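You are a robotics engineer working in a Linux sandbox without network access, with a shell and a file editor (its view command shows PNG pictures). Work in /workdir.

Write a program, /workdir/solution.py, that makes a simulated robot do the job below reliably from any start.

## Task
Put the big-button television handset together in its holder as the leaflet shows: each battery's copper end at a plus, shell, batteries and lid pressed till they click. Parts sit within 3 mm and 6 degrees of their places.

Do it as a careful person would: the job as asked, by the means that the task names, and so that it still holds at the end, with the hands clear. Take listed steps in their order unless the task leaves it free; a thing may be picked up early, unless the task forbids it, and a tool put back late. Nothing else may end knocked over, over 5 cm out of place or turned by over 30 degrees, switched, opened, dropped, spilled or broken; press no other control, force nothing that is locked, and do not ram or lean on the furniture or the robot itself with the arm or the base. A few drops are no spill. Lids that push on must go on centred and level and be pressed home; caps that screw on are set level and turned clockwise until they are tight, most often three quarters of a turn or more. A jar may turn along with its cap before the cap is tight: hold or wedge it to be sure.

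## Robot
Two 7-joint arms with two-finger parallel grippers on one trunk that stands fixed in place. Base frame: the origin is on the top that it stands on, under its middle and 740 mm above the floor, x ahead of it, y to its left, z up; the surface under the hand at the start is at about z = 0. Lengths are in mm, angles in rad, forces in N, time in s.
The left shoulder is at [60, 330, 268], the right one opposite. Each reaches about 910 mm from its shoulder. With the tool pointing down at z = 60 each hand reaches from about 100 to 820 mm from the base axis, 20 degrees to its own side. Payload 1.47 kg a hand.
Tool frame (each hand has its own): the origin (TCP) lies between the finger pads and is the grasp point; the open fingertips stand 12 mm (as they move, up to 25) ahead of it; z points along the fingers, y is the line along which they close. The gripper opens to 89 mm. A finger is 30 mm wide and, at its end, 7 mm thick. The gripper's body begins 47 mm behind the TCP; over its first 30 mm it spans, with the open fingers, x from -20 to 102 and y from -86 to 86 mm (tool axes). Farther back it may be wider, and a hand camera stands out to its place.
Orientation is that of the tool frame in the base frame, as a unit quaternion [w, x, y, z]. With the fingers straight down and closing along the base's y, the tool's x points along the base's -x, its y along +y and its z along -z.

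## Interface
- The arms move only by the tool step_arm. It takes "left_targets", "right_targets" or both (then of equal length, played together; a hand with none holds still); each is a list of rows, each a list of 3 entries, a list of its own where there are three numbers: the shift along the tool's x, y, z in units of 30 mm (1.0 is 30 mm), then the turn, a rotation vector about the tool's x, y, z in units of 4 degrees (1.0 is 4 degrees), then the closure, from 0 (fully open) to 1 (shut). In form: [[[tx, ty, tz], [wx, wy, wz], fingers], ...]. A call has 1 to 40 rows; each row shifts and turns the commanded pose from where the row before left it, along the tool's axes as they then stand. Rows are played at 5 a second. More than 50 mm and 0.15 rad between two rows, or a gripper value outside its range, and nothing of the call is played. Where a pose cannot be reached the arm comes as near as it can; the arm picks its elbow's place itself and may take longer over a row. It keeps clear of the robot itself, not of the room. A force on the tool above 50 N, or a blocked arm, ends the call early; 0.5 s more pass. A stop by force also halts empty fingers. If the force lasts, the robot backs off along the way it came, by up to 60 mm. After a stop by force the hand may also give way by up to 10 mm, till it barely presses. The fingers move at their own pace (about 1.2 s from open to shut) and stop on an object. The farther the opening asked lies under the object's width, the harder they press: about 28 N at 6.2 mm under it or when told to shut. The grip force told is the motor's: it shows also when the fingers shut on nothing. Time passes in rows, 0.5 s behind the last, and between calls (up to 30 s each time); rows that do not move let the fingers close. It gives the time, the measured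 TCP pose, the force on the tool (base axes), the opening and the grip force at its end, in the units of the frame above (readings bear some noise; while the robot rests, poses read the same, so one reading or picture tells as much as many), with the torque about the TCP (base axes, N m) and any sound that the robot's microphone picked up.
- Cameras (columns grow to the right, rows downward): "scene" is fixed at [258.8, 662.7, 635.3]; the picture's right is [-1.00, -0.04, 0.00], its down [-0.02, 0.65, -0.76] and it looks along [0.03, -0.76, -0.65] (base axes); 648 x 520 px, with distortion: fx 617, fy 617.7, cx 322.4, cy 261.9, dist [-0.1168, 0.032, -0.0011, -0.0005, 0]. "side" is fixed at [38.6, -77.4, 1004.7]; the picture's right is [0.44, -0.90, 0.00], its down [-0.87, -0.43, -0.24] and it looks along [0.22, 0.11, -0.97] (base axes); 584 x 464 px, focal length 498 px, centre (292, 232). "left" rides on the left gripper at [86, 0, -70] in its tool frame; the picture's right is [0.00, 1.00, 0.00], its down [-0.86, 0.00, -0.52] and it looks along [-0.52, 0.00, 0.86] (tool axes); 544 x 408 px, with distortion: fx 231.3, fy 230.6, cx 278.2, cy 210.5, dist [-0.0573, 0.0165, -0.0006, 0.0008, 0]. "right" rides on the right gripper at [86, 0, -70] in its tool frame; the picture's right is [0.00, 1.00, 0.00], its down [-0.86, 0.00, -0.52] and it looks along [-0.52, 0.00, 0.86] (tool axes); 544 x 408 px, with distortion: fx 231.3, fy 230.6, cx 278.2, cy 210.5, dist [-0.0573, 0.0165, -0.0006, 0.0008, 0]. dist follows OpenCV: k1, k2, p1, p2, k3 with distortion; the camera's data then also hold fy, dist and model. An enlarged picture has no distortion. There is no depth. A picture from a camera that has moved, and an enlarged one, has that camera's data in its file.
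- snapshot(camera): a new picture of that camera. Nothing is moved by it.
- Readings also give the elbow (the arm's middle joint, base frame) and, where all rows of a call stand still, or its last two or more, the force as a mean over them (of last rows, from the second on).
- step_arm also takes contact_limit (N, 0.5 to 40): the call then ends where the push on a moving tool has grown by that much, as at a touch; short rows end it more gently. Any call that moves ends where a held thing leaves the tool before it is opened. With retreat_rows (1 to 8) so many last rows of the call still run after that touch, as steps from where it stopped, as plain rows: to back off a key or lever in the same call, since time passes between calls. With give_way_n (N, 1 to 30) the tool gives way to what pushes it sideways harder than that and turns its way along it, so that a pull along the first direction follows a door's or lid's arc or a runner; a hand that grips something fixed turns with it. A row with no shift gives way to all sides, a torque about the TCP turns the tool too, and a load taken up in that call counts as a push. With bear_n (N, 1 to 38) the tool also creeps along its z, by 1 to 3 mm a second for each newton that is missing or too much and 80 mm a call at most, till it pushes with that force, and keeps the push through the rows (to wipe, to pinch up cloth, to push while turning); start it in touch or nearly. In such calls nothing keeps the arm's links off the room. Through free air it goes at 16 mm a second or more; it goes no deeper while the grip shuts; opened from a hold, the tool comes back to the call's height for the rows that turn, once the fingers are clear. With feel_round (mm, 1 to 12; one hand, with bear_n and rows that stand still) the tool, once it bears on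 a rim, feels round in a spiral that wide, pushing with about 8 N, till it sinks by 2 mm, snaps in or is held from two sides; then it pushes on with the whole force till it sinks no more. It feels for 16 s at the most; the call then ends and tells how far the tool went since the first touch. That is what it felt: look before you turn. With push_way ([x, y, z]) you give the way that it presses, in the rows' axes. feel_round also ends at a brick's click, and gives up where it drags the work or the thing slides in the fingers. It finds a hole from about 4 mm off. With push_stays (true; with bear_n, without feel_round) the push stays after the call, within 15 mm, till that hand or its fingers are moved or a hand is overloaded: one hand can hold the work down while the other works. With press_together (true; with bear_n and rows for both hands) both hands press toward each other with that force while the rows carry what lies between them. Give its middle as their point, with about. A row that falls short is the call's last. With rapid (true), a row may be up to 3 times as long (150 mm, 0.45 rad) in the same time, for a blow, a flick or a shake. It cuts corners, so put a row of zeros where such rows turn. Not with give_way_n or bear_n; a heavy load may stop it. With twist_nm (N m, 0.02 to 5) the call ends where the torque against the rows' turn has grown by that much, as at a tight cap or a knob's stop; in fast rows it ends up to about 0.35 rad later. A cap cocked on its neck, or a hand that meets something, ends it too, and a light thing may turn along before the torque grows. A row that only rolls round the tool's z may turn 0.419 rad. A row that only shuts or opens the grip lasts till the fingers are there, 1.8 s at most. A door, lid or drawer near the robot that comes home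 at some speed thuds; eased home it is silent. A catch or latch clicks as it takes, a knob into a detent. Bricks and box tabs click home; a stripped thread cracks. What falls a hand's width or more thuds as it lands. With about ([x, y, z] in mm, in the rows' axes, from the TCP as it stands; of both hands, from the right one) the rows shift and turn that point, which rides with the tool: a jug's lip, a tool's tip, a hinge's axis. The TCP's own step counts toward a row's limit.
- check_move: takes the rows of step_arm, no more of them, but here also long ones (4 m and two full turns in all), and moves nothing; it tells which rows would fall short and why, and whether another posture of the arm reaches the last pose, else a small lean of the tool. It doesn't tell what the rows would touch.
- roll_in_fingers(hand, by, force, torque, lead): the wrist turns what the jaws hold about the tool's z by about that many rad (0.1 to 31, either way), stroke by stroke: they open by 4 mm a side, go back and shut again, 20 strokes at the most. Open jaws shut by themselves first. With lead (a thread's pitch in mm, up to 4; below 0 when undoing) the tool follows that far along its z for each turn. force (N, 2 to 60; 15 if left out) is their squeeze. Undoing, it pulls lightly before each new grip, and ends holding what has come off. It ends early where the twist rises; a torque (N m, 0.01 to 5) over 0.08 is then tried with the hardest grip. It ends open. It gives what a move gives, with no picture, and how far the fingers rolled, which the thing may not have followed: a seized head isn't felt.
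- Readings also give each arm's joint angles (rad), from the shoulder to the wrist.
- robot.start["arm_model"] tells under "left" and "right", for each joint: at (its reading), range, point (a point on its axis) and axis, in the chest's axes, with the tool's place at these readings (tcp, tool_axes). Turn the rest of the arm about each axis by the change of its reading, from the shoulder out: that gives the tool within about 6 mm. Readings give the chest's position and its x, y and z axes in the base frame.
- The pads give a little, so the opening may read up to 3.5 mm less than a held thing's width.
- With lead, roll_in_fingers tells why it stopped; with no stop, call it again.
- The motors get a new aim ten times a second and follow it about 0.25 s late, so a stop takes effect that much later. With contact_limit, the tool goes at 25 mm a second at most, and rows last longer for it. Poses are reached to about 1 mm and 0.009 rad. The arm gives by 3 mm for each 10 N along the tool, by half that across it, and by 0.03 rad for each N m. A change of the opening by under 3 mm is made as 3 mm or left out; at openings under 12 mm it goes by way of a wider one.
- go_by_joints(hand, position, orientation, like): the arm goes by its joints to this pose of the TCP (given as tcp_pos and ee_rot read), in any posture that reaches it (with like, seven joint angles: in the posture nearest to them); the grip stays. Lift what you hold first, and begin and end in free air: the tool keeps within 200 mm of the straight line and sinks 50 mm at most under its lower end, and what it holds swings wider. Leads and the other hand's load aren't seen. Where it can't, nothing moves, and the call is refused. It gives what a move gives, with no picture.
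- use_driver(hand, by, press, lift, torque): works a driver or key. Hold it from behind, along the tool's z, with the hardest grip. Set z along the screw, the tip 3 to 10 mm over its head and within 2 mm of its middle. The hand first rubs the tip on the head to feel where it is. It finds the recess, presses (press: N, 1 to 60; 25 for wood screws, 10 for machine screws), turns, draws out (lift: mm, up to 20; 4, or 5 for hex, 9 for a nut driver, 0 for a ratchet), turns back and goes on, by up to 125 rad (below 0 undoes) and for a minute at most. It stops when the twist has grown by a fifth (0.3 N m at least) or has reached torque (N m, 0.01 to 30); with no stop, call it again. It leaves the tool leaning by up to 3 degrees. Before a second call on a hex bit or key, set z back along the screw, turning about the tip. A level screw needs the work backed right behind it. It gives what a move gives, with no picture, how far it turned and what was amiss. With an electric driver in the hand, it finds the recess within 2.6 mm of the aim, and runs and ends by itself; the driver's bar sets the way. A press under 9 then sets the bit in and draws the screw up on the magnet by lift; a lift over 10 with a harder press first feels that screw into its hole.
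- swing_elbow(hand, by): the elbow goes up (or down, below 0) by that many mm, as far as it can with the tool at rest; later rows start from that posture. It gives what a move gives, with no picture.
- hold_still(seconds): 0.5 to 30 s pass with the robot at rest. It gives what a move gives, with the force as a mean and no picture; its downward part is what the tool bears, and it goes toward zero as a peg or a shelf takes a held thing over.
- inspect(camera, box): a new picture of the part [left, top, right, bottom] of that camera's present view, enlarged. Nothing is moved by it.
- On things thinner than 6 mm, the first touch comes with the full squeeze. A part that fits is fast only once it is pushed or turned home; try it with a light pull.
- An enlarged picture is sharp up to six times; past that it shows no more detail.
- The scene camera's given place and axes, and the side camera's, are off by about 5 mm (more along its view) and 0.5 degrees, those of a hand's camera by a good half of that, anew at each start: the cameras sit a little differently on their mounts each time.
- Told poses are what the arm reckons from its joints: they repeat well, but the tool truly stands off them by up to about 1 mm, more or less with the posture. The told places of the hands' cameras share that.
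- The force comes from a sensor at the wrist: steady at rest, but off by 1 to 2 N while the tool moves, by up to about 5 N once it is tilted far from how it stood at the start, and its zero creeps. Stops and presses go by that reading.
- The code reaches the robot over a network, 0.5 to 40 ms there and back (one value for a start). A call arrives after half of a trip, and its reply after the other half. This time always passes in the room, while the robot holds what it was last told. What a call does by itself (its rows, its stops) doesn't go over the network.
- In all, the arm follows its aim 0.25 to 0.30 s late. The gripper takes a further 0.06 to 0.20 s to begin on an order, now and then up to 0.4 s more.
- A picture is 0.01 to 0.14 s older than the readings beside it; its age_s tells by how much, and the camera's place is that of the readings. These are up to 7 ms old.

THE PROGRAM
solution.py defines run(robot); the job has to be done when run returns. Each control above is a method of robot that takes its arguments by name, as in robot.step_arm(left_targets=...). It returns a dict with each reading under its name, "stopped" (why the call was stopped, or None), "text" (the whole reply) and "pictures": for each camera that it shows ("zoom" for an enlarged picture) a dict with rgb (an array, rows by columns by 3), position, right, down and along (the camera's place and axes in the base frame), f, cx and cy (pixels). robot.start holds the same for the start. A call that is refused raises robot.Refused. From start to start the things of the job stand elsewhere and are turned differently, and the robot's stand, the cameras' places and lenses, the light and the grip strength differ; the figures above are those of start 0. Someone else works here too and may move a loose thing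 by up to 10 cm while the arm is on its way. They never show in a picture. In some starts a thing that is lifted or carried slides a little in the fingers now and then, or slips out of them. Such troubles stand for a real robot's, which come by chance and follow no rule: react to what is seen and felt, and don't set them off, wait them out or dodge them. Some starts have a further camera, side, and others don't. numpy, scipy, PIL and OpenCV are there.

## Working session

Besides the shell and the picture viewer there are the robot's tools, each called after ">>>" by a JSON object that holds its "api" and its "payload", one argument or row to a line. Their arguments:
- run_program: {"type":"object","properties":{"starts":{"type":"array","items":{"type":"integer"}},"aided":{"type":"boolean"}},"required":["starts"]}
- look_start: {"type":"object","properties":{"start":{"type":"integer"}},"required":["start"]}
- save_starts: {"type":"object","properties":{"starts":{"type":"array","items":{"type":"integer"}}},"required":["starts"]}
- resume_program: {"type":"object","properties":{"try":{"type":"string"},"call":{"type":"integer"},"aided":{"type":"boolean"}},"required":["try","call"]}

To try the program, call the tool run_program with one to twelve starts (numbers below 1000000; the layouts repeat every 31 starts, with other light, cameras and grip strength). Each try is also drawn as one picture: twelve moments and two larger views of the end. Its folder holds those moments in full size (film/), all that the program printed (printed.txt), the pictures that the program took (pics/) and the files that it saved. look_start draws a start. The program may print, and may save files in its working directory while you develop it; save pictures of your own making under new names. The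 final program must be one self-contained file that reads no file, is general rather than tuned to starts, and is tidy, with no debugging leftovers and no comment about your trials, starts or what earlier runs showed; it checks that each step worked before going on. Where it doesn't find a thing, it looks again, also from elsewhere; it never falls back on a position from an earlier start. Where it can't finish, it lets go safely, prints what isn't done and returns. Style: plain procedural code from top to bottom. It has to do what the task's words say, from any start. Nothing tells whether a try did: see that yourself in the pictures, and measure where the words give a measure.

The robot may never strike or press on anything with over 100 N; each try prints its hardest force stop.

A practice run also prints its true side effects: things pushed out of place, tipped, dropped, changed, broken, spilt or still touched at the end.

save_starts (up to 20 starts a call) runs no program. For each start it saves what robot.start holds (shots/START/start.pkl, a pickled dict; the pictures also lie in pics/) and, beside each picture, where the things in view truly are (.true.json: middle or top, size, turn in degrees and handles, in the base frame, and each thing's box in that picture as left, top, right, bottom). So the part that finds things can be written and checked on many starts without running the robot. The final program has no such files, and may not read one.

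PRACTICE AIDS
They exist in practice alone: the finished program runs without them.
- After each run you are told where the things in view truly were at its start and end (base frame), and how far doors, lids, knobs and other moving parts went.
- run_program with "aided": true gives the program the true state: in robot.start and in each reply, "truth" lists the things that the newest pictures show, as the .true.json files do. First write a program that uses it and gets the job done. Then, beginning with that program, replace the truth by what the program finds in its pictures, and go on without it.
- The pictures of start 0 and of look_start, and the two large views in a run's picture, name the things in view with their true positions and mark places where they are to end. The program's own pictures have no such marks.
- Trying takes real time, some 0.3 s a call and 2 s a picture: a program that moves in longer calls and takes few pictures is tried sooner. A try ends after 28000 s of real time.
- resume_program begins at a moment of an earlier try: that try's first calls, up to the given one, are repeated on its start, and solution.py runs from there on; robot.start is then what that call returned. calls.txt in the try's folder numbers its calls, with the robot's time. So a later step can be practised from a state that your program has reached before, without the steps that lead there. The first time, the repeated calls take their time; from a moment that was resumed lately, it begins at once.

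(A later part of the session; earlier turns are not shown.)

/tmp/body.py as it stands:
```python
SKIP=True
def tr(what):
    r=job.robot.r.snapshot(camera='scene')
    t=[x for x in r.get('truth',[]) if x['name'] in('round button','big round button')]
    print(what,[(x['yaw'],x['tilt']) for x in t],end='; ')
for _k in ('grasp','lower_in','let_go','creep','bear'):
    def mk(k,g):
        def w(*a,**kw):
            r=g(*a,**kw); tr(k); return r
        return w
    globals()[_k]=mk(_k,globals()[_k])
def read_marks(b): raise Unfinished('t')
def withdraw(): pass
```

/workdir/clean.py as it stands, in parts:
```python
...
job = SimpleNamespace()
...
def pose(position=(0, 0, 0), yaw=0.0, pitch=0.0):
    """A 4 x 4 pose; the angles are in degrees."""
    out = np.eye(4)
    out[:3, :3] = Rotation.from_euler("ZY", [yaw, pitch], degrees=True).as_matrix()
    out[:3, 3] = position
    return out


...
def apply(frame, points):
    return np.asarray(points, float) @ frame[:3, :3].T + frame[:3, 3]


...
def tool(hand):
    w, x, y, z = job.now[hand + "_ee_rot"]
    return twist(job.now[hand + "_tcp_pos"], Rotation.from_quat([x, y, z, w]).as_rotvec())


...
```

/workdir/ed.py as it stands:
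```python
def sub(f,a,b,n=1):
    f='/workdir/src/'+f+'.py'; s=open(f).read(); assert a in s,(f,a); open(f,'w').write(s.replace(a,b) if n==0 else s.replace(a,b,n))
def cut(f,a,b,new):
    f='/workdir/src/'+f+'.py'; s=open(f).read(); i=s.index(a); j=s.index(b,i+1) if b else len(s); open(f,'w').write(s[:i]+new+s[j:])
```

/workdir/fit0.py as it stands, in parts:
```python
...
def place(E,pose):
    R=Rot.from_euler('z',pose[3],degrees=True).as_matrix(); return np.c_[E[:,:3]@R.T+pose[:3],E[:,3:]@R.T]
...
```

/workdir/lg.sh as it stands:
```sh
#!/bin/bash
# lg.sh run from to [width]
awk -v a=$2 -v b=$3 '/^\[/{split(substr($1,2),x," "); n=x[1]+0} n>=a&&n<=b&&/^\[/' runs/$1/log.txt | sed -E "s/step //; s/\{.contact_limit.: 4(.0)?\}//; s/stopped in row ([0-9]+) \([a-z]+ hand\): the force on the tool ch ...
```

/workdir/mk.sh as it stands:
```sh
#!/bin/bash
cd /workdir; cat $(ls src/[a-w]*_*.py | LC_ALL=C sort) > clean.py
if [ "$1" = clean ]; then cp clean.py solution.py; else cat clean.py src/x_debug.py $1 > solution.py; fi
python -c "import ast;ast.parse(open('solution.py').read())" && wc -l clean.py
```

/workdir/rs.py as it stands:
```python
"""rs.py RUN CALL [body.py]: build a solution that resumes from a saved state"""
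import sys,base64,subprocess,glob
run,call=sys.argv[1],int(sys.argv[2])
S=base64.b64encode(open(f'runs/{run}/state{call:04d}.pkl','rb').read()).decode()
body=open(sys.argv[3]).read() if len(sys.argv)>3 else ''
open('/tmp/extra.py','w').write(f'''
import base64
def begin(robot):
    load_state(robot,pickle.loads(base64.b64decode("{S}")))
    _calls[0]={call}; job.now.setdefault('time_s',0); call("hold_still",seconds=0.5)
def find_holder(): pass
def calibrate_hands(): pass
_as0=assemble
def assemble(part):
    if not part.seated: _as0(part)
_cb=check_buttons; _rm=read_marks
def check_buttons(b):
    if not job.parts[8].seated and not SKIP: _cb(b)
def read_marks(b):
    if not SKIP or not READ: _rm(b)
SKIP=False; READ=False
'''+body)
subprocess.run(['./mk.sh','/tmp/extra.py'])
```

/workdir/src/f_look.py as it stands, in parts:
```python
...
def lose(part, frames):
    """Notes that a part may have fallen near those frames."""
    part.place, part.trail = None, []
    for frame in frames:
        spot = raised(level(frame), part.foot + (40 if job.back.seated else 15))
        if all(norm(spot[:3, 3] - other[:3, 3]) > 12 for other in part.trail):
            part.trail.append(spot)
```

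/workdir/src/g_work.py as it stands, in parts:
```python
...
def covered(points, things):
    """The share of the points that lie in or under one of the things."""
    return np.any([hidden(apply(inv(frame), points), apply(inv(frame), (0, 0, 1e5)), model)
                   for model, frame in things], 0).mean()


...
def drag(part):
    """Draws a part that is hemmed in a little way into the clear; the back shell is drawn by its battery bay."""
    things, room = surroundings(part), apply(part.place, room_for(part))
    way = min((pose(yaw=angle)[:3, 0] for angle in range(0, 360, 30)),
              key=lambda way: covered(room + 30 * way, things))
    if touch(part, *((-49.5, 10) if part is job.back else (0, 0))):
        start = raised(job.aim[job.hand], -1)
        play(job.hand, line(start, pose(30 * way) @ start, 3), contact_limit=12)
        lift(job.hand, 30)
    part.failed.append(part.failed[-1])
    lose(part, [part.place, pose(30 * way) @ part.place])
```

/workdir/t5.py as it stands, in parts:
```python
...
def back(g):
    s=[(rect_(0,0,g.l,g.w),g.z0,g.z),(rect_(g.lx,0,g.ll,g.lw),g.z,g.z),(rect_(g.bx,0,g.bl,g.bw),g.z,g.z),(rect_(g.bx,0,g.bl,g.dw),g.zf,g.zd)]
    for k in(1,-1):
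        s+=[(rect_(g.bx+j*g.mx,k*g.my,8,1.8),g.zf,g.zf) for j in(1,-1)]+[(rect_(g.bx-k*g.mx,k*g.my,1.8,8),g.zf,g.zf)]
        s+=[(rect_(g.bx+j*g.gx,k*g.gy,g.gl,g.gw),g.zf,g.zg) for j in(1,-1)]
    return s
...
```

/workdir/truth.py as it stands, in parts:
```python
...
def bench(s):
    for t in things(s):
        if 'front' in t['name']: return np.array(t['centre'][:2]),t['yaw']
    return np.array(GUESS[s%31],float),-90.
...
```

```bash
cd /workdir; ./lg.sh 032_start39 290 325 130 | grep -v "set_opening\|slide/"; cat > /tmp/b48.py <<'E'
SKIP=True; READ=True
_b=begin
def begin(robot):
    _b(robot); p=job.parts[11]; job.aim[job.hand]=tool(job.hand); job.closure[job.hand]=0.3
    seat=job.back.place@p.seat
    lose(p,[job.bench@pose((x,y,57),170) for x,y in ((20,-10),(0,-3),(-23,4),(-48,8))]+[seat])
E
sed -i 's#S=base64.b64encode(open(f.runs/{run}/state{call:04d}.pkl.,.rb.).read()).decode()#S=base64.b64encode(open(max(f for f in glob.glob(f"runs/{run}/state*.pkl") if int(f[-8:-4])<=call),"rb").read()).decode()#' rs.py; python rs.py 031_start48 389 /tmp/b48.py
```

```text
[290 325s] l go/look_down 16 (-9.58,-18.49,221.18 y-90.19 t-15.4,0.4) F [0.1 0.3 0.2] o 88.8 J0.5,-0.1,0.2 
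[292 325s] fit#3 identify* BACK 0.86 (-9.57,-77.02,-0.03 y2.44 t0.0,0.0) d (-0.33,2.17,-0.11 y-177.50 t0.0,0.0)
[294 330s] l go/look_down 3 (-10.58,-55.79,166.78 y-87.67 t-15.1,0.2) F [0.1 0. 0.4] o 88.8 J0.5,-0.2,0.2 
[295 330s] fit#4 identify* BACK 0.89 (-10.01,-76.78,-0.04 y2.45 t0.0,0.0) d (-0.44,0.26,-0.01 y0.02 t-0.0,0.0)
[297 339s] l go/touch 17 (-59.08,-78.78,50.58 y-177.58 t-0.3,-0.2) F [ 0.1 -0.1 0.7] o 0.0 J0.7,-0.2,0.1 
[298 341s] l creep/touch/drag 10 (-59.28,-78.38,38.08 y-177.58 t-0.2,-0.1) F [-0.1 0.1 1.4] o 0.0 J0.7,-0.1,0.1 TOUCH 9
[299 344s] l drag 11 (-59.19,-108.48,38.08 y-177.49 t-0.1,0.1) F [1.4 0.1 3.8] o 0.0 J0.8,-0.2,0.1 {'contact_limit': 12} 
[302 349s] l go/look_down 15 (-10.08,-32.59,221.88 y-90.35 t-14.9,0.0) F [0.1 0.2 0.9] o 88.3 J0.5,-0.2,0.2 
[304 349s] fit#5 identify* BACK 0.61 (-1.84,-2.24,-1.45 y0.22 t1.3,1.4) d (2.93,2.66,-1.53 y-179.66 t1.3,1.4)
[305 349s] fit#6 identify* BACK 0.99 (-7.79,-92.79,-0.01 y4.32 t0.0,0.0) d (8.36,6.13,-0.09 y-179.93 t0.0,0.0)
[307 356s] l go/look_down 3 (-9.38,-71.79,167.48 y-85.71 t-15.1,0.1) F [0.3 0.1 0.4] o 88.3 J0.5,-0.2,0.2 
[308 356s] fit#7 identify* BACK 0.99 (-8.07,-92.46,-0.05 y4.27 t0.0,0.0) d (-0.26,0.34,-0.05 y-0.05 t-0.0,-0.0)
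[309 356s] ==== plan back shell left 180 (0, -11, 0) (-8.07,-92.46,-0.05 y4.27 t0.0,0.0)
[310 363s] l go/hover 15 (0.42,0.41,87.08 y-179.93 t-0.1,-0.2) F [ 0. -0.2 0.6] o 59.7 J0.5,0.0,0.2 
[312 363s] fit#8 measure_base shell 0.48 (0.94,0.49,0.08 y0.01 t0.0,-0.0) d (0.02,-0.06,0.00 y-0.04 t-0.0,-0.0)
[313 364s] l go/hover 5 (-18.89,-93.29,63.38 y-175.87 t0.0,-0.2) F [0. 0.1 0.7] o 75.6 J0.6,-0.2,0.3 
[315 364s] fit#9 locate BACK 0.90 (-8.01,-92.63,-0.01 y4.47 t0.1,-0.0) d (0.05,-0.17,0.04 y0.19 t0.1,-0.0)
[316 368s] l creep/grasp 14 (-18.79,-93.39,28.08 y-175.22 t0.0,0.0) F [ 0.2 -0.1 0.6] o 70.5 J0.6,-0.0,0.3 
[319 373s] l go/set_down 8 (-51.29,-110.98,43.08 y-175.79 t0.3,0.0) F [ 0. -0.3 0.3] o 55.9 J0.6,-0.2,0.3 
[321 377s] l creep/set_down 12 (-50.49,-110.48,28.48 y-175.79 t0.0,0.0) F [-0.4 0.1 1.5] o 55.9 J0.6,-0.1,0.3 TOUCH 10
[324 379s] ==== plan back shell left 180 (0, 0, 0) (-39.72,-109.64,0.00 y4.47 t0.0,0.0)
[325 381s] l go/hover 5 (0.42,1.01,86.58 y-179.52 t-0.2,0.3) F [0. 0. 0.7] o 59.9 J0.5,0.0,0.2 
1284 clean.py
```

>>> {"api": "resume_program", "payload": {
  "try": "031_start48",
  "call": 389
}}

```text
start 48: the program ran to its end; ended at 609 s after 60 calls; force stops 0; side effects: none; picture: runs/033_start48/film.png
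truly, at the start (base frame, mm): round button middle [526.0, -213.0, 8.0], turned 22.0 degrees; rocker button middle [353.0, -247.0, 8.0], turned -101.0 degrees; rocker button middle [435.0, -68.0, 8.0], turned -83.0 degrees; big round button middle [431.0, -232.0, 8.0], turned -40.0 degrees; square button middle [432.0, -144.0, 8.0], turned -3.0 degrees; square button middle [426.0, -302.0, 8.0], turned -175.0 degrees; square button middle [324.0, -182.0, 8.0], turned -128.0 degrees; square button middle [548.0, -181.0, 8.0], turned -31.0 degrees; circuit board middle [638.0, -288.0, 17.0], turned -48.0 degrees; handset back shell middle [438.0, -461.0, 10.0], turned 162.0 degrees; copper-ended battery middle [590.0, -513.0, 5.0], turned -134.0 degrees; copper-ended battery middle [695.0, -521.0, 13.0], turned -32.0 degrees; battery lid middle [729.0, -466.0, 18.0], turned -32.0 degrees; handset leaflet middle [712.0, -135.0, 133.0], turned -47.0 degrees; handset front shell middle [562.0, -343.0, 24.0], turned -45.0 degrees; ribbed rest middle [638.0, -288.0, 6.0], turned -48.0 degrees
truly, at the end (base frame, mm): round button middle [623.0, -387.0, 19.0], turned -44.0 degrees; rocker button middle [600.0, -362.0, 19.0], turned -45.0 degrees; rocker button middle [583.0, -380.0, 19.0], turned -45.0 degrees; big round button middle [565.0, -344.0, 19.0], turned -45.0 degrees; square button middle [551.0, -313.0, 19.0], turned -45.0 degrees; square button middle [533.0, -331.0, 19.0], turned -135.0 degrees; square button middle [531.0, -293.0, 19.0], turned -135.0 degrees; square button middle [513.0, -311.0, 19.0], turned -44.0 degrees; circuit board middle [564.0, -343.0, 32.0], turned -45.0 degrees; handset back shell middle [563.0, -343.0, 33.0], turned -45.0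 degrees; copper-ended battery middle [523.0, -314.0, 37.0], turned -45.0 degrees; copper-ended battery middle [533.0, -303.0, 37.0], turned 136.0 degrees; battery lid middle [528.0, -309.0, 43.0], turned -45.0 degrees
409 down second battery; The handset is put together.
```

```bash
cd /workdir; python - <<'E'
from ed import *
sub('g_work','''    way = min((pose(yaw=angle)[:3, 0] for angle in range(0, 360, 30)),
              key=lambda way: covered(room + 30 * way, things))
''','''    shift = min((pose(35 * pose(yaw=way)[:3, 0]) for way in range(0, 360, 30)),
                key=lambda shift: covered(apply(shift, room), things))
''')
sub('g_work','pose(30 * way) @','shift @',0)
E
./mk.sh drop_o.py
```

```text
1284 clean.py
```

>>> {"api": "run_program", "payload": {
  "starts": [31,34,43,44,52,55,56,61]
}}

```text
start 31: the program ran to its end; ended at 902 s after 631 calls; force stops 0; side effects: none; picture: runs/034_start31/film.png
truly, at the start (base frame, mm): round button middle [478.0, 65.0, 8.0], turned 172.0 degrees; rocker button middle [356.0, 202.0, 8.0], turned -58.0 degrees; rocker button middle [412.0, 117.0, 8.0], turned 179.0 degrees; big round button middle [332.0, 151.0, 8.0], turned -110.0 degrees; square button middle [454.0, 213.0, 8.0], turned 127.0 degrees; square button middle [253.0, 35.0, 8.0], turned 92.0 degrees; square button middle [239.0, 148.0, 8.0], turned -70.0 degrees; square button middle [251.0, 0.0, 8.0], turned -167.0 degrees; circuit board middle [461.0, -56.0, 17.0], turned -89.0 degrees; handset back shell middle [168.0, -37.0, 10.0], turned -109.0 degrees; copper-ended battery middle [198.0, -187.0, 5.0], turned -44.0 degrees; copper-ended battery middle [236.0, -294.0, 5.0], turned 53.0 degrees; battery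 lid middle [411.0, -214.0, 18.0], turned -91.0 degrees; ribbed rest middle [461.0, -56.0, 6.0], turned -89.0 degrees; handset leaflet middle [614.0, 5.0, 133.0], turned -94.0 degrees; handset front shell middle [355.0, -40.0, 24.0], turned -90.0 degrees
truly, at the end (base frame, mm): round button middle [365.0, -114.0, 19.0], turned 179.0 degrees; rocker button middle [368.0, -80.0, 19.0], turned -90.0 degrees; rocker button middle [342.0, -80.0, 19.0], turned 90.0 degrees; big round button middle [355.0, -42.0, 19.0], turned -89.0 degrees; square button middle [368.0, -10.0, 19.0], turned 90.0 degrees; square button middle [342.0, -10.0, 19.0], turned 90.0 degrees; square button middle [368.0, 18.0, 19.0], turned -91.0 degrees; square button middle [342.0, 18.0, 19.0], turned 180.0 degrees; circuit board middle [355.0, -40.0, 32.0], turned -90.0 degrees; handset back shell middle [355.0, -41.0, 33.0], turned -90.0 degrees; copper-ended battery middle [348.0, 8.0, 37.0], turned -90.0 degrees; copper-ended battery middle [362.0, 9.0, 37.0], turned 90.0 degrees; battery lid middle [355.0, 8.0, 43.0], turned -90.0 degrees; video lead middle [293.0, -405.0, 3.0]
loca down show down | cirboa 232: down show | bacshe 276: down show down | firbat 344: down show gras gras drag gras down | secbat 469: down show down | batlid 521: down show gras gras gras drag lowe down The handset is put together.

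start 34: the program ran to its end; ended at 622 s after 466 calls; force stops 0; side effects: none; picture: runs/034_start34/film.png
truly, at the start (base frame, mm): round button middle [452.0, 143.0, 8.0], turned -138.0 degrees; rocker button middle [200.0, 164.0, 8.0], turned 74.0 degrees; rocker button middle [272.0, 175.0, 8.0], turned -100.0 degrees; big round button middle [316.0, 148.0, 8.0], turned -75.0 degrees; square button middle [443.0, 186.0, 8.0], turned -13.0 degrees; square button middle [221.0, 81.0, 8.0], turned 86.0 degrees; square button middle [374.0, 238.0, 8.0], turned -139.0 degrees; square button middle [273.0, 118.0, 8.0], turned -111.0 degrees; circuit board middle [469.0, -42.0, 17.0], turned -89.0 degrees; handset back shell middle [152.0, -64.0, 10.0], turned -110.0 degrees; copper-ended battery middle [281.0, -273.0, 12.0], turned 105.0 degrees; copper-ended battery middle [376.0, -307.0, 5.0], turned 151.0 degrees; battery lid middle [390.0, -206.0, 18.0], turned -78.0 degrees; handset leaflet middle [618.0, 5.0, 133.0], turned -93.0 degrees; handset front shell middle [355.0, -40.0, 24.0], turned -90.0 degrees; battery rest middle [341.0, -216.0, 9.0], turned -78.0 degrees
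truly, at the end (base frame, mm): round button middle [367.0, -113.0, 19.0], turned -180.0 degrees; rocker button middle [343.0, -80.0, 19.0], turned 90.0 degrees; rocker button middle [368.0, -80.0, 19.0], turned -90.0 degrees; big round button middle [355.0, -42.0, 19.0], turned -90.0 degrees; square button middle [368.0, -10.0, 19.0], turned 2.0 degrees; square button middle [343.0, -10.0, 19.0], turned 90.0 degrees; square button middle [368.0, 18.0, 19.0], turned -180.0 degrees; square button middle [343.0, 18.0, 19.0], turned -90.0 degrees; circuit board middle [356.0, -39.0, 32.0], turned -90.0 degrees; handset back shell middle [356.0, -40.0, 33.0], turned -90.0 degrees; copper-ended battery middle [348.0, 9.0, 37.0], turned -90.0 degrees; copper-ended battery middle [363.0, 9.0, 37.0], turned 90.0 degrees; battery lid middle [356.0, 9.0, 44.0], turned -90.0 degrees; network plug middle [410.0, -523.0, 7.0], turned -90.0 degrees; video lead middle [294.0, -405.0, 3.0]
| cirboa 185: down show down | bacshe 238: down show down | firbat 298: down show down | secbat 349: down show down | batlid 401: down show down loca down The handset is put together.

start 43: the program ran to its end; ended at 460 s after 316 calls; force stops 0; side effects: none; picture: runs/034_start43/film.png
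truly, at the start (base frame, mm): round button middle [300.0, 325.0, 8.0], turned 81.0 degrees; rocker button middle [412.0, 204.0, 8.0], turned -167.0 degrees; rocker button middle [195.0, 433.0, 8.0], turned -100.0 degrees; big round button middle [384.0, 302.0, 8.0], turned 17.0 degrees; square button middle [211.0, 367.0, 8.0], turned -85.0 degrees; square button middle [501.0, 387.0, 8.0], turned -108.0 degrees; square button middle [258.0, 269.0, 8.0], turned -164.0 degrees; square button middle [420.0, 359.0, 8.0], turned 19.0 degrees; circuit board middle [315.0, 540.0, 17.0], turned 48.0 degrees; handset back shell middle [619.0, 450.0, 10.0], turned -177.0 degrees; copper-ended battery middle [624.0, 673.0, 5.0], turned -165.0 degrees; copper-ended battery middle [513.0, 657.0, 13.0], turned 63.0 degrees; battery lid middle [456.0, 687.0, 18.0], turned 63.0 degrees; handset leaflet middle [210.0, 670.0, 133.0], turned 45.0 degrees; handset front shell middle [414.0, 492.0, 24.0], turned 45.0 degrees; battery rest middle [500.0, 664.0, 9.0], turned 63.0 degrees
truly, at the end (base frame, mm): round button middle [457.0, 550.0, 19.0], turned 135.0 degrees; rocker button middle [433.0, 528.0, 19.0], turned -135.0 degrees; rocker button middle [451.0, 510.0, 19.0], turned -135.0 degrees; big round button middle [415.0, 492.0, 19.0], turned 46.0 degrees; square button middle [384.0, 478.0, 19.0], turned -45.0 degrees; square button middle [401.0, 461.0, 19.0], turned -135.0 degrees; square button middle [364.0, 459.0, 19.0], turned -136.0 degrees; square button middle [382.0, 440.0, 19.0], turned 45.0 degrees; circuit board middle [414.0, 491.0, 32.0], turned 45.0 degrees; handset back shell middle [481.0, 458.0, 21.0], turned 57.0 degrees; copper-ended battery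 middle [624.0, 673.0, 5.0], turned -165.0 degrees; copper-ended battery middle [513.0, 657.0, 13.0], turned 63.0 degrees; battery lid middle [456.0, 687.0, 18.0], turned 63.0 degrees
gras down down down | cirboa 210: down show down | bacshe 266: down show Stopped: the back shell was not found. Not fitted: back shell, first battery, second battery, battery lid

start 44: the program ran to its end; ended at 468 s after 367 calls; force stops 0; side effects: none; picture: runs/034_start44/film.png
truly, at the start (base frame, mm): round button middle [358.0, -30.0, 8.0], turned 176.0 degrees; rocker button middle [240.0, 79.0, 8.0], turned 117.0 degrees; rocker button middle [385.0, 157.0, 8.0], turned -17.0 degrees; big round button middle [187.0, 9.0, 8.0], turned 60.0 degrees; square button middle [390.0, 80.0, 8.0], turned -127.0 degrees; square button middle [186.0, 91.0, 8.0], turned -156.0 degrees; square button middle [382.0, 43.0, 8.0], turned -69.0 degrees; square button middle [280.0, 102.0, 8.0], turned -113.0 degrees; circuit board middle [410.0, -90.0, 17.0], turned -90.0 degrees; handset back shell middle [97.0, -148.0, 10.0], turned -27.0 degrees; copper-ended battery middle [247.0, -346.0, 13.0], turned -14.0 degrees; copper-ended battery middle [235.0, -228.0, 5.0], turned 39.0 degrees; battery lid middle [352.0, -297.0, 18.0], turned -82.0 degrees; router middle [524.0, -388.0, 80.0], turned -90.0 degrees; handset leaflet middle [552.0, -42.0, 133.0], turned -89.0 degrees; disc player middle [524.0, -512.0, 43.0], turned -90.0 degrees
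truly, at the end (base frame, mm): round button middle [315.0, -163.0, 19.0], turned -179.0 degrees; rocker button middle [317.0, -130.0, 19.0], turned 90.0 degrees; rocker button middle [292.0, -131.0, 19.0], turned -90.0 degrees; big round button middle [305.0, -93.0, 19.0], turned 0.0 degrees; square button middle [317.0, -61.0, 19.0], turned -90.0 degrees; square button middle [292.0, -60.0, 19.0], turned -179.0 degrees; square button middle [317.0, -32.0, 19.0], turned -90.0 degrees; square button middle [292.0, -32.0, 19.0], turned -90.0 degrees; circuit board middle [304.0, -91.0, 32.0], turned -90.0 degrees; handset back shell middle [255.0, -68.0, 24.0], turned -94.0 degrees; copper-ended battery middle [247.0, -346.0, 13.0], turned -14.0 degrees; copper-ended battery middle [235.0, -228.0, 5.0], turned 39.0 degrees; battery lid middle [352.0, -297.0, 18.0], turned -82.0 degrees; network plug middle [360.0, -573.0, 7.0], turned -90.0 degrees; video lead middle [244.0, -455.0, 3.0]; video plug middle [358.0, -507.0, 6.0], turned -90.0 degrees
down | cirboa 231: down show down down | bacshe 313: down show Stopped: the back shell was not found. Not fitted: back shell, first battery, second battery, battery lid

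start 52: the program ran to its end; ended at 912 s after 627 calls; force stops 0; side effects: none; picture: runs/034_start52/film.png
truly, at the start (base frame, mm): round button middle [454.0, -21.0, 8.0], turned -100.0 degrees; rocker button middle [266.0, 64.0, 8.0], turned 147.0 degrees; rocker button middle [404.0, 89.0, 8.0], turned -94.0 degrees; big round button middle [214.0, -81.0, 8.0], turned -115.0 degrees; square button middle [424.0, 141.0, 8.0], turned -21.0 degrees; square button middle [302.0, -18.0, 8.0], turned 80.0 degrees; square button middle [318.0, 127.0, 8.0], turned 105.0 degrees; square button middle [393.0, 44.0, 8.0], turned 27.0 degrees; circuit board middle [443.0, -169.0, 17.0], turned -90.0 degrees; handset back shell middle [135.0, -149.0, 10.0], turned -3.0 degrees; copper-ended battery middle [220.0, -331.0, 5.0], turned 61.0 degrees; copper-ended battery middle [335.0, -288.0, 13.0], turned 156.0 degrees; battery lid middle [405.0, -325.0, 18.0], turned -90.0 degrees; router middle [574.0, -438.0, 80.0], turned -90.0 degrees; video plug middle [408.0, -453.0, 6.0], turned -90.0 degrees; disc player middle [574.0, -562.0, 43.0], turned -90.0 degrees
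truly, at the end (base frame, mm): round button middle [367.0, -213.0, 19.0], turned -90.0 degrees; rocker button middle [368.0, -180.0, 19.0], turned 90.0 degrees; rocker button middle [343.0, -180.0, 19.0], turned -90.0 degrees; big round button middle [355.0, -141.0, 19.0], turned 180.0 degrees; square button middle [368.0, -109.0, 19.0], turned -180.0 degrees; square button middle [342.0, -110.0, 19.0], turned 90.0 degrees; square button middle [368.0, -82.0, 19.0], turned 91.0 degrees; square button middle [342.0, -82.0, 19.0], turned 0.0 degrees; circuit board middle [355.0, -140.0, 32.0], turned -90.0 degrees; handset back shell middle [355.0, -140.0, 33.0], turned -90.0 degrees; copper-ended battery middle [361.0, -92.0, 37.0], turned -90.0 degrees; copper-ended battery middle [348.0, -91.0, 37.0], turned -90.0 degrees; battery lid middle [404.0, -325.0, 18.0], turned -90.0 degrees; video lead middle [294.0, -505.0, 3.0]; network plug middle [410.0, -623.0, 7.0], turned -90.0 degrees; video plug middle [408.0, -557.0, 6.0], turned -90.0 degrees
down show down | cirboa 221: down show down down show | bacshe 302: down show | firbat 360: down show down down | secbat 428: down show down gras gras gras gras gras gras gras gras gras gras Stopped: the second battery would not go in. Not fitted: second battery, battery lid

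start 55: the program ran to its end; ended at 1260 s after 797 calls; force stops 0; side effects: rc cell0 on the floor; picture: runs/034_start55/film.png
truly, at the start (base frame, mm): round button middle [448.0, 125.0, 8.0], turned -17.0 degrees; rocker button middle [111.0, 97.0, 8.0], turned 115.0 degrees; rocker button middle [448.0, 201.0, 8.0], turned -112.0 degrees; big round button middle [281.0, 139.0, 8.0], turned -20.0 degrees; square button middle [310.0, 219.0, 8.0], turned 141.0 degrees; square button middle [277.0, -37.0, 8.0], turned 21.0 degrees; square button middle [377.0, 218.0, 8.0], turned -66.0 degrees; square button middle [398.0, 137.0, 8.0], turned -89.0 degrees; circuit board middle [447.0, -19.0, 17.0], turned -94.0 degrees; handset back shell middle [192.0, 10.0, 10.0], turned 101.0 degrees; copper-ended battery middle [235.0, -179.0, 10.0], turned 22.0 degrees; copper-ended battery middle [194.0, -286.0, 5.0], turned 34.0 degrees; battery lid middle [379.0, -214.0, 18.0], turned -94.0 degrees; handset front shell middle [355.0, -40.0, 24.0], turned -90.0 degrees; battery rest middle [329.0, -211.0, 9.0], turned -94.0 degrees; handset leaflet middle [609.0, -61.0, 133.0], turned -87.0 degrees
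truly, at the end (base frame, mm): round button middle [366.0, -114.0, 19.0], turned 1.0 degrees; rocker button middle [367.0, -80.0, 19.0], turned 90.0 degrees; rocker button middle [342.0, -81.0, 19.0], turned -90.0 degrees; big round button middle [354.0, -42.0, 19.0], turned 0.0 degrees; square button middle [367.0, -10.0, 19.0], turned 90.0 degrees; square button middle [342.0, -10.0, 19.0], turned 0.0 degrees; square button middle [367.0, 18.0, 19.0], turned -90.0 degrees; square button middle [342.0, 17.0, 19.0], turned -90.0 degrees; circuit board middle [354.0, -41.0, 32.0], turned -90.0 degrees; handset back shell middle [355.0, -40.0, 33.0], turned -90.0 degrees; copper-ended battery middle [-254.0, -183.0, -718.0], turned -49.0 degrees; copper-ended battery middle [347.0, 9.0, 37.0], turned -91.0 degrees; battery lid middle [379.0, -214.0, 18.0], turned -94.0 degrees; network plug middle [410.0, -523.0, 7.0], turned -90.0 degrees; video lead middle [294.0, -405.0, 3.0]
| cirboa 186: down show down | bacshe 241: down show down down | firbat 321: down show down down gras gras gras gras gras gras gras gras gras gras gras gras gras gras gras Stopped: the second battery would not go in. Not fitted: second battery, battery lid

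start 56: the program ran to its end; ended at 755 s after 560 calls; force stops 0; side effects: none; picture: runs/034_start56/film.png
truly, at the start (base frame, mm): round button middle [444.0, 104.0, 8.0], turned -113.0 degrees; rocker button middle [122.0, 183.0, 8.0], turned 1.0 degrees; rocker button middle [374.0, 172.0, 8.0], turned -13.0 degrees; big round button middle [325.0, 127.0, 8.0], turned -170.0 degrees; square button middle [432.0, 142.0, 8.0], turned 76.0 degrees; square button middle [254.0, 158.0, 8.0], turned -115.0 degrees; square button middle [365.0, 213.0, 8.0], turned -109.0 degrees; square button middle [380.0, 117.0, 8.0], turned 121.0 degrees; circuit board middle [453.0, -29.0, 17.0], turned -91.0 degrees; handset back shell middle [181.0, -35.0, 10.0], turned -100.0 degrees; copper-ended battery middle [145.0, -236.0, 5.0], turned 80.0 degrees; copper-ended battery middle [246.0, -321.0, 5.0], turned 130.0 degrees; battery lid middle [362.0, -222.0, 18.0], turned -92.0 degrees; handset front shell middle [355.0, -40.0, 24.0], turned -90.0 degrees; battery rest middle [312.0, -221.0, 9.0], turned -92.0 degrees; handset leaflet middle [615.0, -55.0, 133.0], turned -93.0 degrees
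truly, at the end (base frame, mm): round button middle [366.0, -113.0, 19.0], turned -91.0 degrees; rocker button middle [343.0, -79.0, 19.0], turned -90.0 degrees; rocker button middle [368.0, -79.0, 19.0], turned -90.0 degrees; big round button middle [355.0, -41.0, 19.0], turned 179.0 degrees; square button middle [367.0, -9.0, 19.0], turned 90.0 degrees; square button middle [342.0, -9.0, 19.0], turned 180.0 degrees; square button middle [367.0, 19.0, 19.0], turned -90.0 degrees; square button middle [342.0, 19.0, 19.0], turned 90.0 degrees; circuit board middle [355.0, -39.0, 32.0], turned -90.0 degrees; handset back shell middle [355.0, -39.0, 33.0], turned -90.0 degrees; copper-ended battery middle [362.0, 10.0, 37.0], turned 90.0 degrees; copper-ended battery middle [347.0, 10.0, 37.0], turned -89.0 degrees; battery lid middle [355.0, 10.0, 43.0], turned -90.0 degrees; video lead middle [294.0, -405.0, 3.0]
down | cirboa 198: down show down | bacshe 251: down show gras gras gras drag down down | firbat 398: down show down down | secbat 463: down show down | batlid 517: down show down The handset is put together.

start 61: the program ran to its end; ended at 781 s after 517 calls; force stops 0; side effects: none; picture: runs/034_start61/film.png
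truly, at the start (base frame, mm): round button middle [456.0, 77.0, 8.0], turned 8.0 degrees; rocker button middle [255.0, 152.0, 8.0], turned -155.0 degrees; rocker button middle [378.0, 152.0, 8.0], turned -112.0 degrees; big round button middle [312.0, 124.0, 8.0], turned -54.0 degrees; square button middle [450.0, 238.0, 8.0], turned 173.0 degrees; square button middle [124.0, -71.0, 8.0], turned 96.0 degrees; square button middle [248.0, 201.0, 8.0], turned 2.0 degrees; square button middle [260.0, 32.0, 8.0], turned -10.0 degrees; circuit board middle [462.0, -48.0, 17.0], turned -89.0 degrees; handset back shell middle [211.0, -97.0, 10.0], turned 89.0 degrees; copper-ended battery middle [137.0, -138.0, 5.0], turned -155.0 degrees; copper-ended battery middle [389.0, -286.0, 10.0], turned 120.0 degrees; battery lid middle [452.0, -222.0, 18.0], turned -79.0 degrees; battery rest middle [403.0, -231.0, 9.0], turned -79.0 degrees; handset front shell middle [355.0, -40.0, 24.0], turned -90.0 degrees; router middle [574.0, -338.0, 80.0], turned -90.0 degrees
truly, at the end (base frame, mm): round button middle [367.0, -114.0, 19.0], turned 0.0 degrees; rocker button middle [343.0, -81.0, 19.0], turned 90.0 degrees; rocker button middle [368.0, -81.0, 19.0], turned -90.0 degrees; big round button middle [356.0, -43.0, 19.0], turned -89.0 degrees; square button middle [368.0, -10.0, 19.0], turned -180.0 degrees; square button middle [343.0, -10.0, 19.0], turned 90.0 degrees; square button middle [368.0, 18.0, 19.0], turned 0.0 degrees; square button middle [343.0, 17.0, 19.0], turned 0.0 degrees; circuit board middle [356.0, -41.0, 32.0], turned -90.0 degrees; handset back shell middle [356.0, -41.0, 33.0], turned -90.0 degrees; copper-ended battery middle [301.0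, -28.0, 5.0], turned -107.0 degrees; copper-ended battery middle [389.0, -286.0, 10.0], turned 120.0 degrees; battery lid middle [452.0, -222.0, 18.0], turned -79.0 degrees; network plug middle [410.0, -523.0, 7.0], turned -90.0 degrees; video lead middle [293.0, -405.0, 3.0]
| cirboa 194: down show down | bacshe 248: down show down | firbat 316: down show gras gras gras drag gras gras gras drag gras gras gras drag gras gras gras Stopped: the first battery would not go in. Not fitted: first battery, second battery, battery lid
```

```bash
cd /workdir && ls && wc -l src/* && cat src/a_head.py src/b_motion.py
```

```text
cal0.npy
cal1.py
cal2.py
calL.npy
calR.npy
clean.py
drop.py
drop_b.py
drop_o.py
ds.py
e1.py
ed.py
exp1.py
fit0.py
fv.py
ins.py
lg.sh
lib.py
lib0.py
m2.py
mk.sh
mont.py
mounts.pkl
old_collect.py
pics
rect.py
rs.py
runs
shots
solution.py
src
src_011
src_016
src_021
src_026
start0
t1.py
t10.py
t11.py
t12.py
t13.py
t14.py
t15.py
t16.py
t17.py
t18.py
t19.py
t2.py
t20.py
t21.py
t3.py
t4.py
t5.py
t6.py
t7.py
t8.py
t9.py
truth.py
v
   25 src/a_head.py
  248 src/b_motion.py
  103 src/bb_models.py
   66 src/c_camera.py
  130 src/d_fit.py
  134 src/e_find.py
  189 src/f_look.py
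  288 src/g_work.py
  101 src/h_main.py
   88 src/x_debug.py
 1372 total
import re
from contextlib import suppress
from copy import copy
from itertools import product
from types import SimpleNamespace

import cv2
import numpy as np
from numpy.linalg import inv, norm
from scipy.optimize import least_squares
from scipy.spatial.transform import Rotation

SIDE = {"left": 1, "right": -1}
OTHER = {"left": "right", "right": "left"}
SHOULDER = {"left": np.array([60.0, 330.0]), "right": np.array([60.0, -330.0])}
CAMERA = np.array([86.0, 0.0, -70.0])
CROSSING = 78
HAND_CORNERS = np.array([(x, side * y, z) for side in (-1, 1) for x, y, z in (
    (110, 20, -55), (110, 20, -95), (20, 65, -47), (-20, 65, -47), (-64, 18, -78), (-45, 45, -200), (45, 45, -200))])
job = SimpleNamespace()


class Unfinished(Exception):
    """The job cannot go on."""


# ---------------------------------------------------------------- poses

def pose(position=(0, 0, 0), yaw=0.0, pitch=0.0):
    """A 4 x 4 pose; the angles are in degrees."""
    out = np.eye(4)
    out[:3, :3] = Rotation.from_euler("ZY", [yaw, pitch], degrees=True).as_matrix()
    out[:3, 3] = position
    return out


def twist(shift=(0, 0, 0), turn=(0, 0, 0)):
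    """A 4 x 4 pose from a shift and a rotation vector."""
    out = pose(shift)
    out[:3, :3] = Rotation.from_rotvec(turn).as_matrix()
    return out


def turn_of(frame):
    return Rotation.from_matrix(frame[:3, :3]).as_rotvec()


def yaw_of(frame):
    """The heading of a frame, from its y axis, which pitching leaves alone."""
    return np.degrees(np.arctan2(-frame[0, 1], frame[1, 1]))


def apply(frame, points):
    return np.asarray(points, float) @ frame[:3, :3].T + frame[:3, 3]


def raised(frame, by):
    return pose((0, 0, by)) @ frame


def backed(frame, by):
    """A hand pose drawn back along the fingers."""
    return frame @ pose((0, 0, -by))


def wrap(degrees, period=360):
    return (degrees + period / 2) % period - period / 2


def hand_pose(position, yaw, lean=0.0):
    """Fingers down, the camera looking towards yaw; a lean of 31 has it look straight down."""
    return pose(position, yaw, 180 + lean)


# ---------------------------------------------------------------- moving

def call(name, **arguments):
    reply = getattr(job.robot, name)(**arguments)
    job.now.update(reply)
    job.clicks += any(sound in str(reply.get("heard")) for sound in ("snap", "click"))
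    return reply


def tool(hand):
    w, x, y, z = job.now[hand + "_ee_rot"]
    return twist(job.now[hand + "_tcp_pos"], Rotation.from_quat([x, y, z, w]).as_rotvec())


def rows_through(hand, frames):
    rows = []
    for here, there in zip([job.aim[hand], *frames], frames):
        step = inv(here) @ there
        rows.append([(step[:3, 3] / 30).tolist(), (np.degrees(turn_of(step)) / 4).tolist(), job.closure[hand]])
    return rows


def winding(hand, frame):
    """How far the wrist is wound from the end of its range, in degrees."""
    out = frame[:2, 3] - SHOULDER[hand]
    return (SIDE[hand] * (yaw_of(frame) - np.degrees(np.arctan2(out[1], out[0]))) + 25) % 360 - 25


def line(start, goal, step, about=0.0):
    """The poses after start on the straight line to goal; it turns the way round that is nearer to about."""
    turn = about + wrap(yaw_of(goal) - yaw_of(start) - about)
    lean = turn_of(inv(pose(yaw=turn) @ start) @ goal)
    shift = goal[:3, 3] - start[:3, 3]
    count = int(max(norm(shift) / step, (abs(np.radians(turn)) + norm(lean)) / 0.14)) + 1
    frames = []
    for part in np.arange(1, count + 1) / count:
        frames.append(pose(yaw=part * turn) @ start @ twist(turn=part * lean))
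        frames[-1][:3, 3] = start[:3, 3] + part * shift
    return frames


def path(hand, goals):
    """The poses from where the hand is by way of the goals, turning as the wrist's range allows."""
    frames = [job.aim[hand]]
    wound = np.degrees(job.now[hand + "_joint angles"][6]) + 160
    for goal in goals:
        step = 24 if job.closure[hand] == 1 else 48
        frames += line(frames[-1], goal, step, SIDE[hand] * (winding(hand, goal) - wound))
        wound = winding(hand, goal)
    return frames[1:]


def play(hand, frames, **options):
    """Plays the poses and keeps track of the arm's aim, which the tool follows only to a millimetre."""
    rows = rows_through(hand, frames)
    for first in range(0, len(rows), 40):
        reply = call("step_arm", **{hand + "_targets": rows[first:first + 40]}, **options)
        if reply["stopped"]:
            break
    error = inv(frames[-1]) @ tool(hand)
    trust = 1 if reply["stopped"] or norm(error[:3, 3]) > 1.6 else 0.35
    job.aim[hand] = frames[-1] @ twist(trust * error[:3, 3], trust * turn_of(error))
    return reply


def intrusion(frame):
    """How deep a hand at that pose is in the room that the table, leaflet, router and wall may take up."""
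    if job.bench is None:
        return 0
    x, y, z = apply(inv(job.bench) @ frame, HAND_CORNERS).T
    leaflet = np.min([y - 140 - 0.68 * z, x - job.leaflet_end + 10, 260 - x], 0)
    router = np.min([y - 125, x - 245, 180 - z], 0)
    return max(leaflet.max(), router.max(), y.max() - 310, 30 - z.min(), 0)


def strain(hand, frame):
    """How unwelcome a hand pose is: 0 is easy, and above 100 it is hardly to be had."""
    wrist, corners = apply(frame, (0, 0, -245)), apply(frame, HAND_CORNERS)
    reach = norm(wrist[:2] - SHOULDER[hand])
    stretch = np.hypot(reach - 76, wrist[2] - 268) + 76
    cramped = max(260 + 0.35 * max(frame[2, 3] - 30, 0) - reach, 0)
    if job.bench is not None and apply(inv(job.bench), (*SHOULDER[hand], 0))[1] > 45:
        cramped *= 3  # the elbow of a folded arm swings out, and this shoulder stands near the wall
    depths = [intrusion(frame), 200 - reach, 185 - norm(wrist[:2] - SHOULDER[OTHER[hand]]),
              *[62 - norm(corners[:, :2] - column, axis=1).min() for column in ((20, 0), *SHOULDER.values())]]
    return cramped + max(stretch - 620, 0) + 0.3 * max(abs(winding(hand, frame) - 140) - 110, 0) + 4 * max(depths)


def effort(hand, frame):
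    """The strain of a pose, plus a little for the turn that leads there."""
    return strain(hand, frame) + 0.05 * abs(winding(hand, frame) - winding(hand, tool(hand)))


def twisted(hand):
    """Whether the arm's first and third joints have turned far against each other."""
    return abs(job.now[hand + "_joint angles"][2]) > 1.5


def change_posture(hand, goal, like):
    """Lifts the hand into free air, then takes it by the joints to the goal, in the posture nearest to like."""
    lift(hand, max(170 - tool(hand)[2, 3], 0))
    x, y, z, w = Rotation.from_matrix(goal[:3, :3]).as_quat().tolist()
    with suppress(job.robot.Refused):
        call("go_by_joints", hand=hand, position=[*goal[:2, 3].tolist(), max(float(goal[2, 3]), 170)],
             orientation=[w, x, y, z], like=like)
        job.aim[hand] = tool(hand)


def straighten(hand):
    """Brings the elbow over the line from the shoulder to the wrist, away from the wall and the joints' limits."""
    if twisted(hand):
        joints = job.now[hand + "_joint angles"]
        change_posture(hand, tool(hand), [joints[0] + joints[2], 0, 0, joints[3], 0, joints[5], joints[6]])
    out = apply(tool(hand), (0, 0, -245))[:2] - SHOULDER[hand]
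    if abs(np.linalg.det([out / norm(out), job.now[hand + "_elbow"][:2] - SHOULDER[hand]])) > 45:
        call("swing_elbow", hand=hand, by=300)


def route(hand, goal, height):
    """The way of least strain to the goal, crossing with the TCP at that height or more."""
    here = job.aim[hand]
    start, end = raised(here, max(height - here[2, 3], 0)), raised(goal, max(height - goal[2, 3], 0))
    spots = [start[:3, 3], end[:3, 3]]
    if job.bench is not None:
        spots.append(apply(job.bench, (0, -40, max(start[2, 3], end[2, 3]))))
    paths = []
    for turning in [[], *[[pose(spot - frame[:3, 3]) @ frame for frame in (start, end)] for spot in spots]]:
        goals = [start, *turning, end, goal]
        paths.append(path(hand, [b for a, b in zip([here] + goals, goals) if not np.allclose(a, b)]) + [goal])
    return min(paths, key=lambda frames: max(strain(hand, frame) for frame in frames) + 0.3 * len(frames))


def in_reach(hand, goal, height, *further):
    """Whether the arm can take its route to the goal and go on to further poses, clear of the robot's body."""
    frames = route(hand, goal, height)
    frames = frames[::len(frames) // 12 + 1]
    reply = job.robot.check_move(**{hand + "_targets": rows_through(hand, [*frames, goal, *further])})
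    last_short = re.search(r"(\d+) \(row", reply["text"])
    return last_short is None or int(last_short[1]) <= len(frames)


def go(hand, goal, height=0.0):
    """Takes the hand to the goal, feeling its way where it passes close to things; tells whether it got there."""
    if intrusion(goal) > 45:
        return False
    for _ in range(2):
        straighten(hand)
        job.way = route(hand, goal, height)
        care = {"contact_limit": 10} if max(map(intrusion, job.way)) > 8 else {}
        if play(hand, job.way, **care)["stopped"]:
            return False
        if not twisted(hand):
            break
    return norm(tool(hand)[:3, 3] - goal[:3, 3]) < 4


def slide(hand, goal):
    """A short, straight move."""
    play(hand, line(job.aim[hand], goal, 12) + [goal])


def lift(hand, by):
    slide(hand, raised(job.aim[hand], by))


def creep(hand, goal, by_way_of=None):
    """Moves gently towards the goal, up to the first touch; gives how far above it the hand ends."""
    frames = [job.aim[hand]] + ([] if by_way_of is None else line(job.aim[hand], by_way_of, 5))
    play(hand, frames[1:] + line(frames[-1], goal, 2) + [goal], contact_limit=4)
    return tool(hand)[2, 3] - goal[2, 3]


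def bear(hand, force, rows, **options):
    """Pushes along the fingers with that force; gives the reply."""
    return play(hand, [job.aim[hand]] * rows, bear_n=force, **options)


def set_opening(hand, opening):
    job.closure[hand] = float(np.clip(1 - opening / 89, 0, 1))
    play(hand, [job.aim[hand]])


def viewpoint(point, distance, yaw, lean=0.0, sight=(-0.3, 0, 0.954)):
    """The hand pose that shows the point along that line of sight, given in the tool's axes."""
    frame = hand_pose((0, 0, 0), yaw, lean)
    frame[:3, 3] = point - apply(frame, CAMERA + distance * np.array(sight) / norm(sight))
    return frame


def park(hand):
    """Takes a hand up and out of the other's way."""
    spots = [hand_pose((*(SHOULDER[hand] + 370 * pose(yaw=way)[:2, 0]), 300), way + 30 * SIDE[hand])
             for way in range(-75, 76, 15)]
    work = apply(job.bench, (0, -40, 0))[:2]
    spot = min(spots, key=lambda frame: strain(hand, frame) - min(norm(frame[:2, 3] - work), 600))
    if norm(tool(hand)[:3, 3] - spot[:3, 3]) > 20:
        go(hand, spot, 200)
    if norm(tool(hand)[:3, 3] - spot[:3, 3]) > 100:
        change_posture(hand, spot, job.robot.start[hand + "_joint angles"])
```

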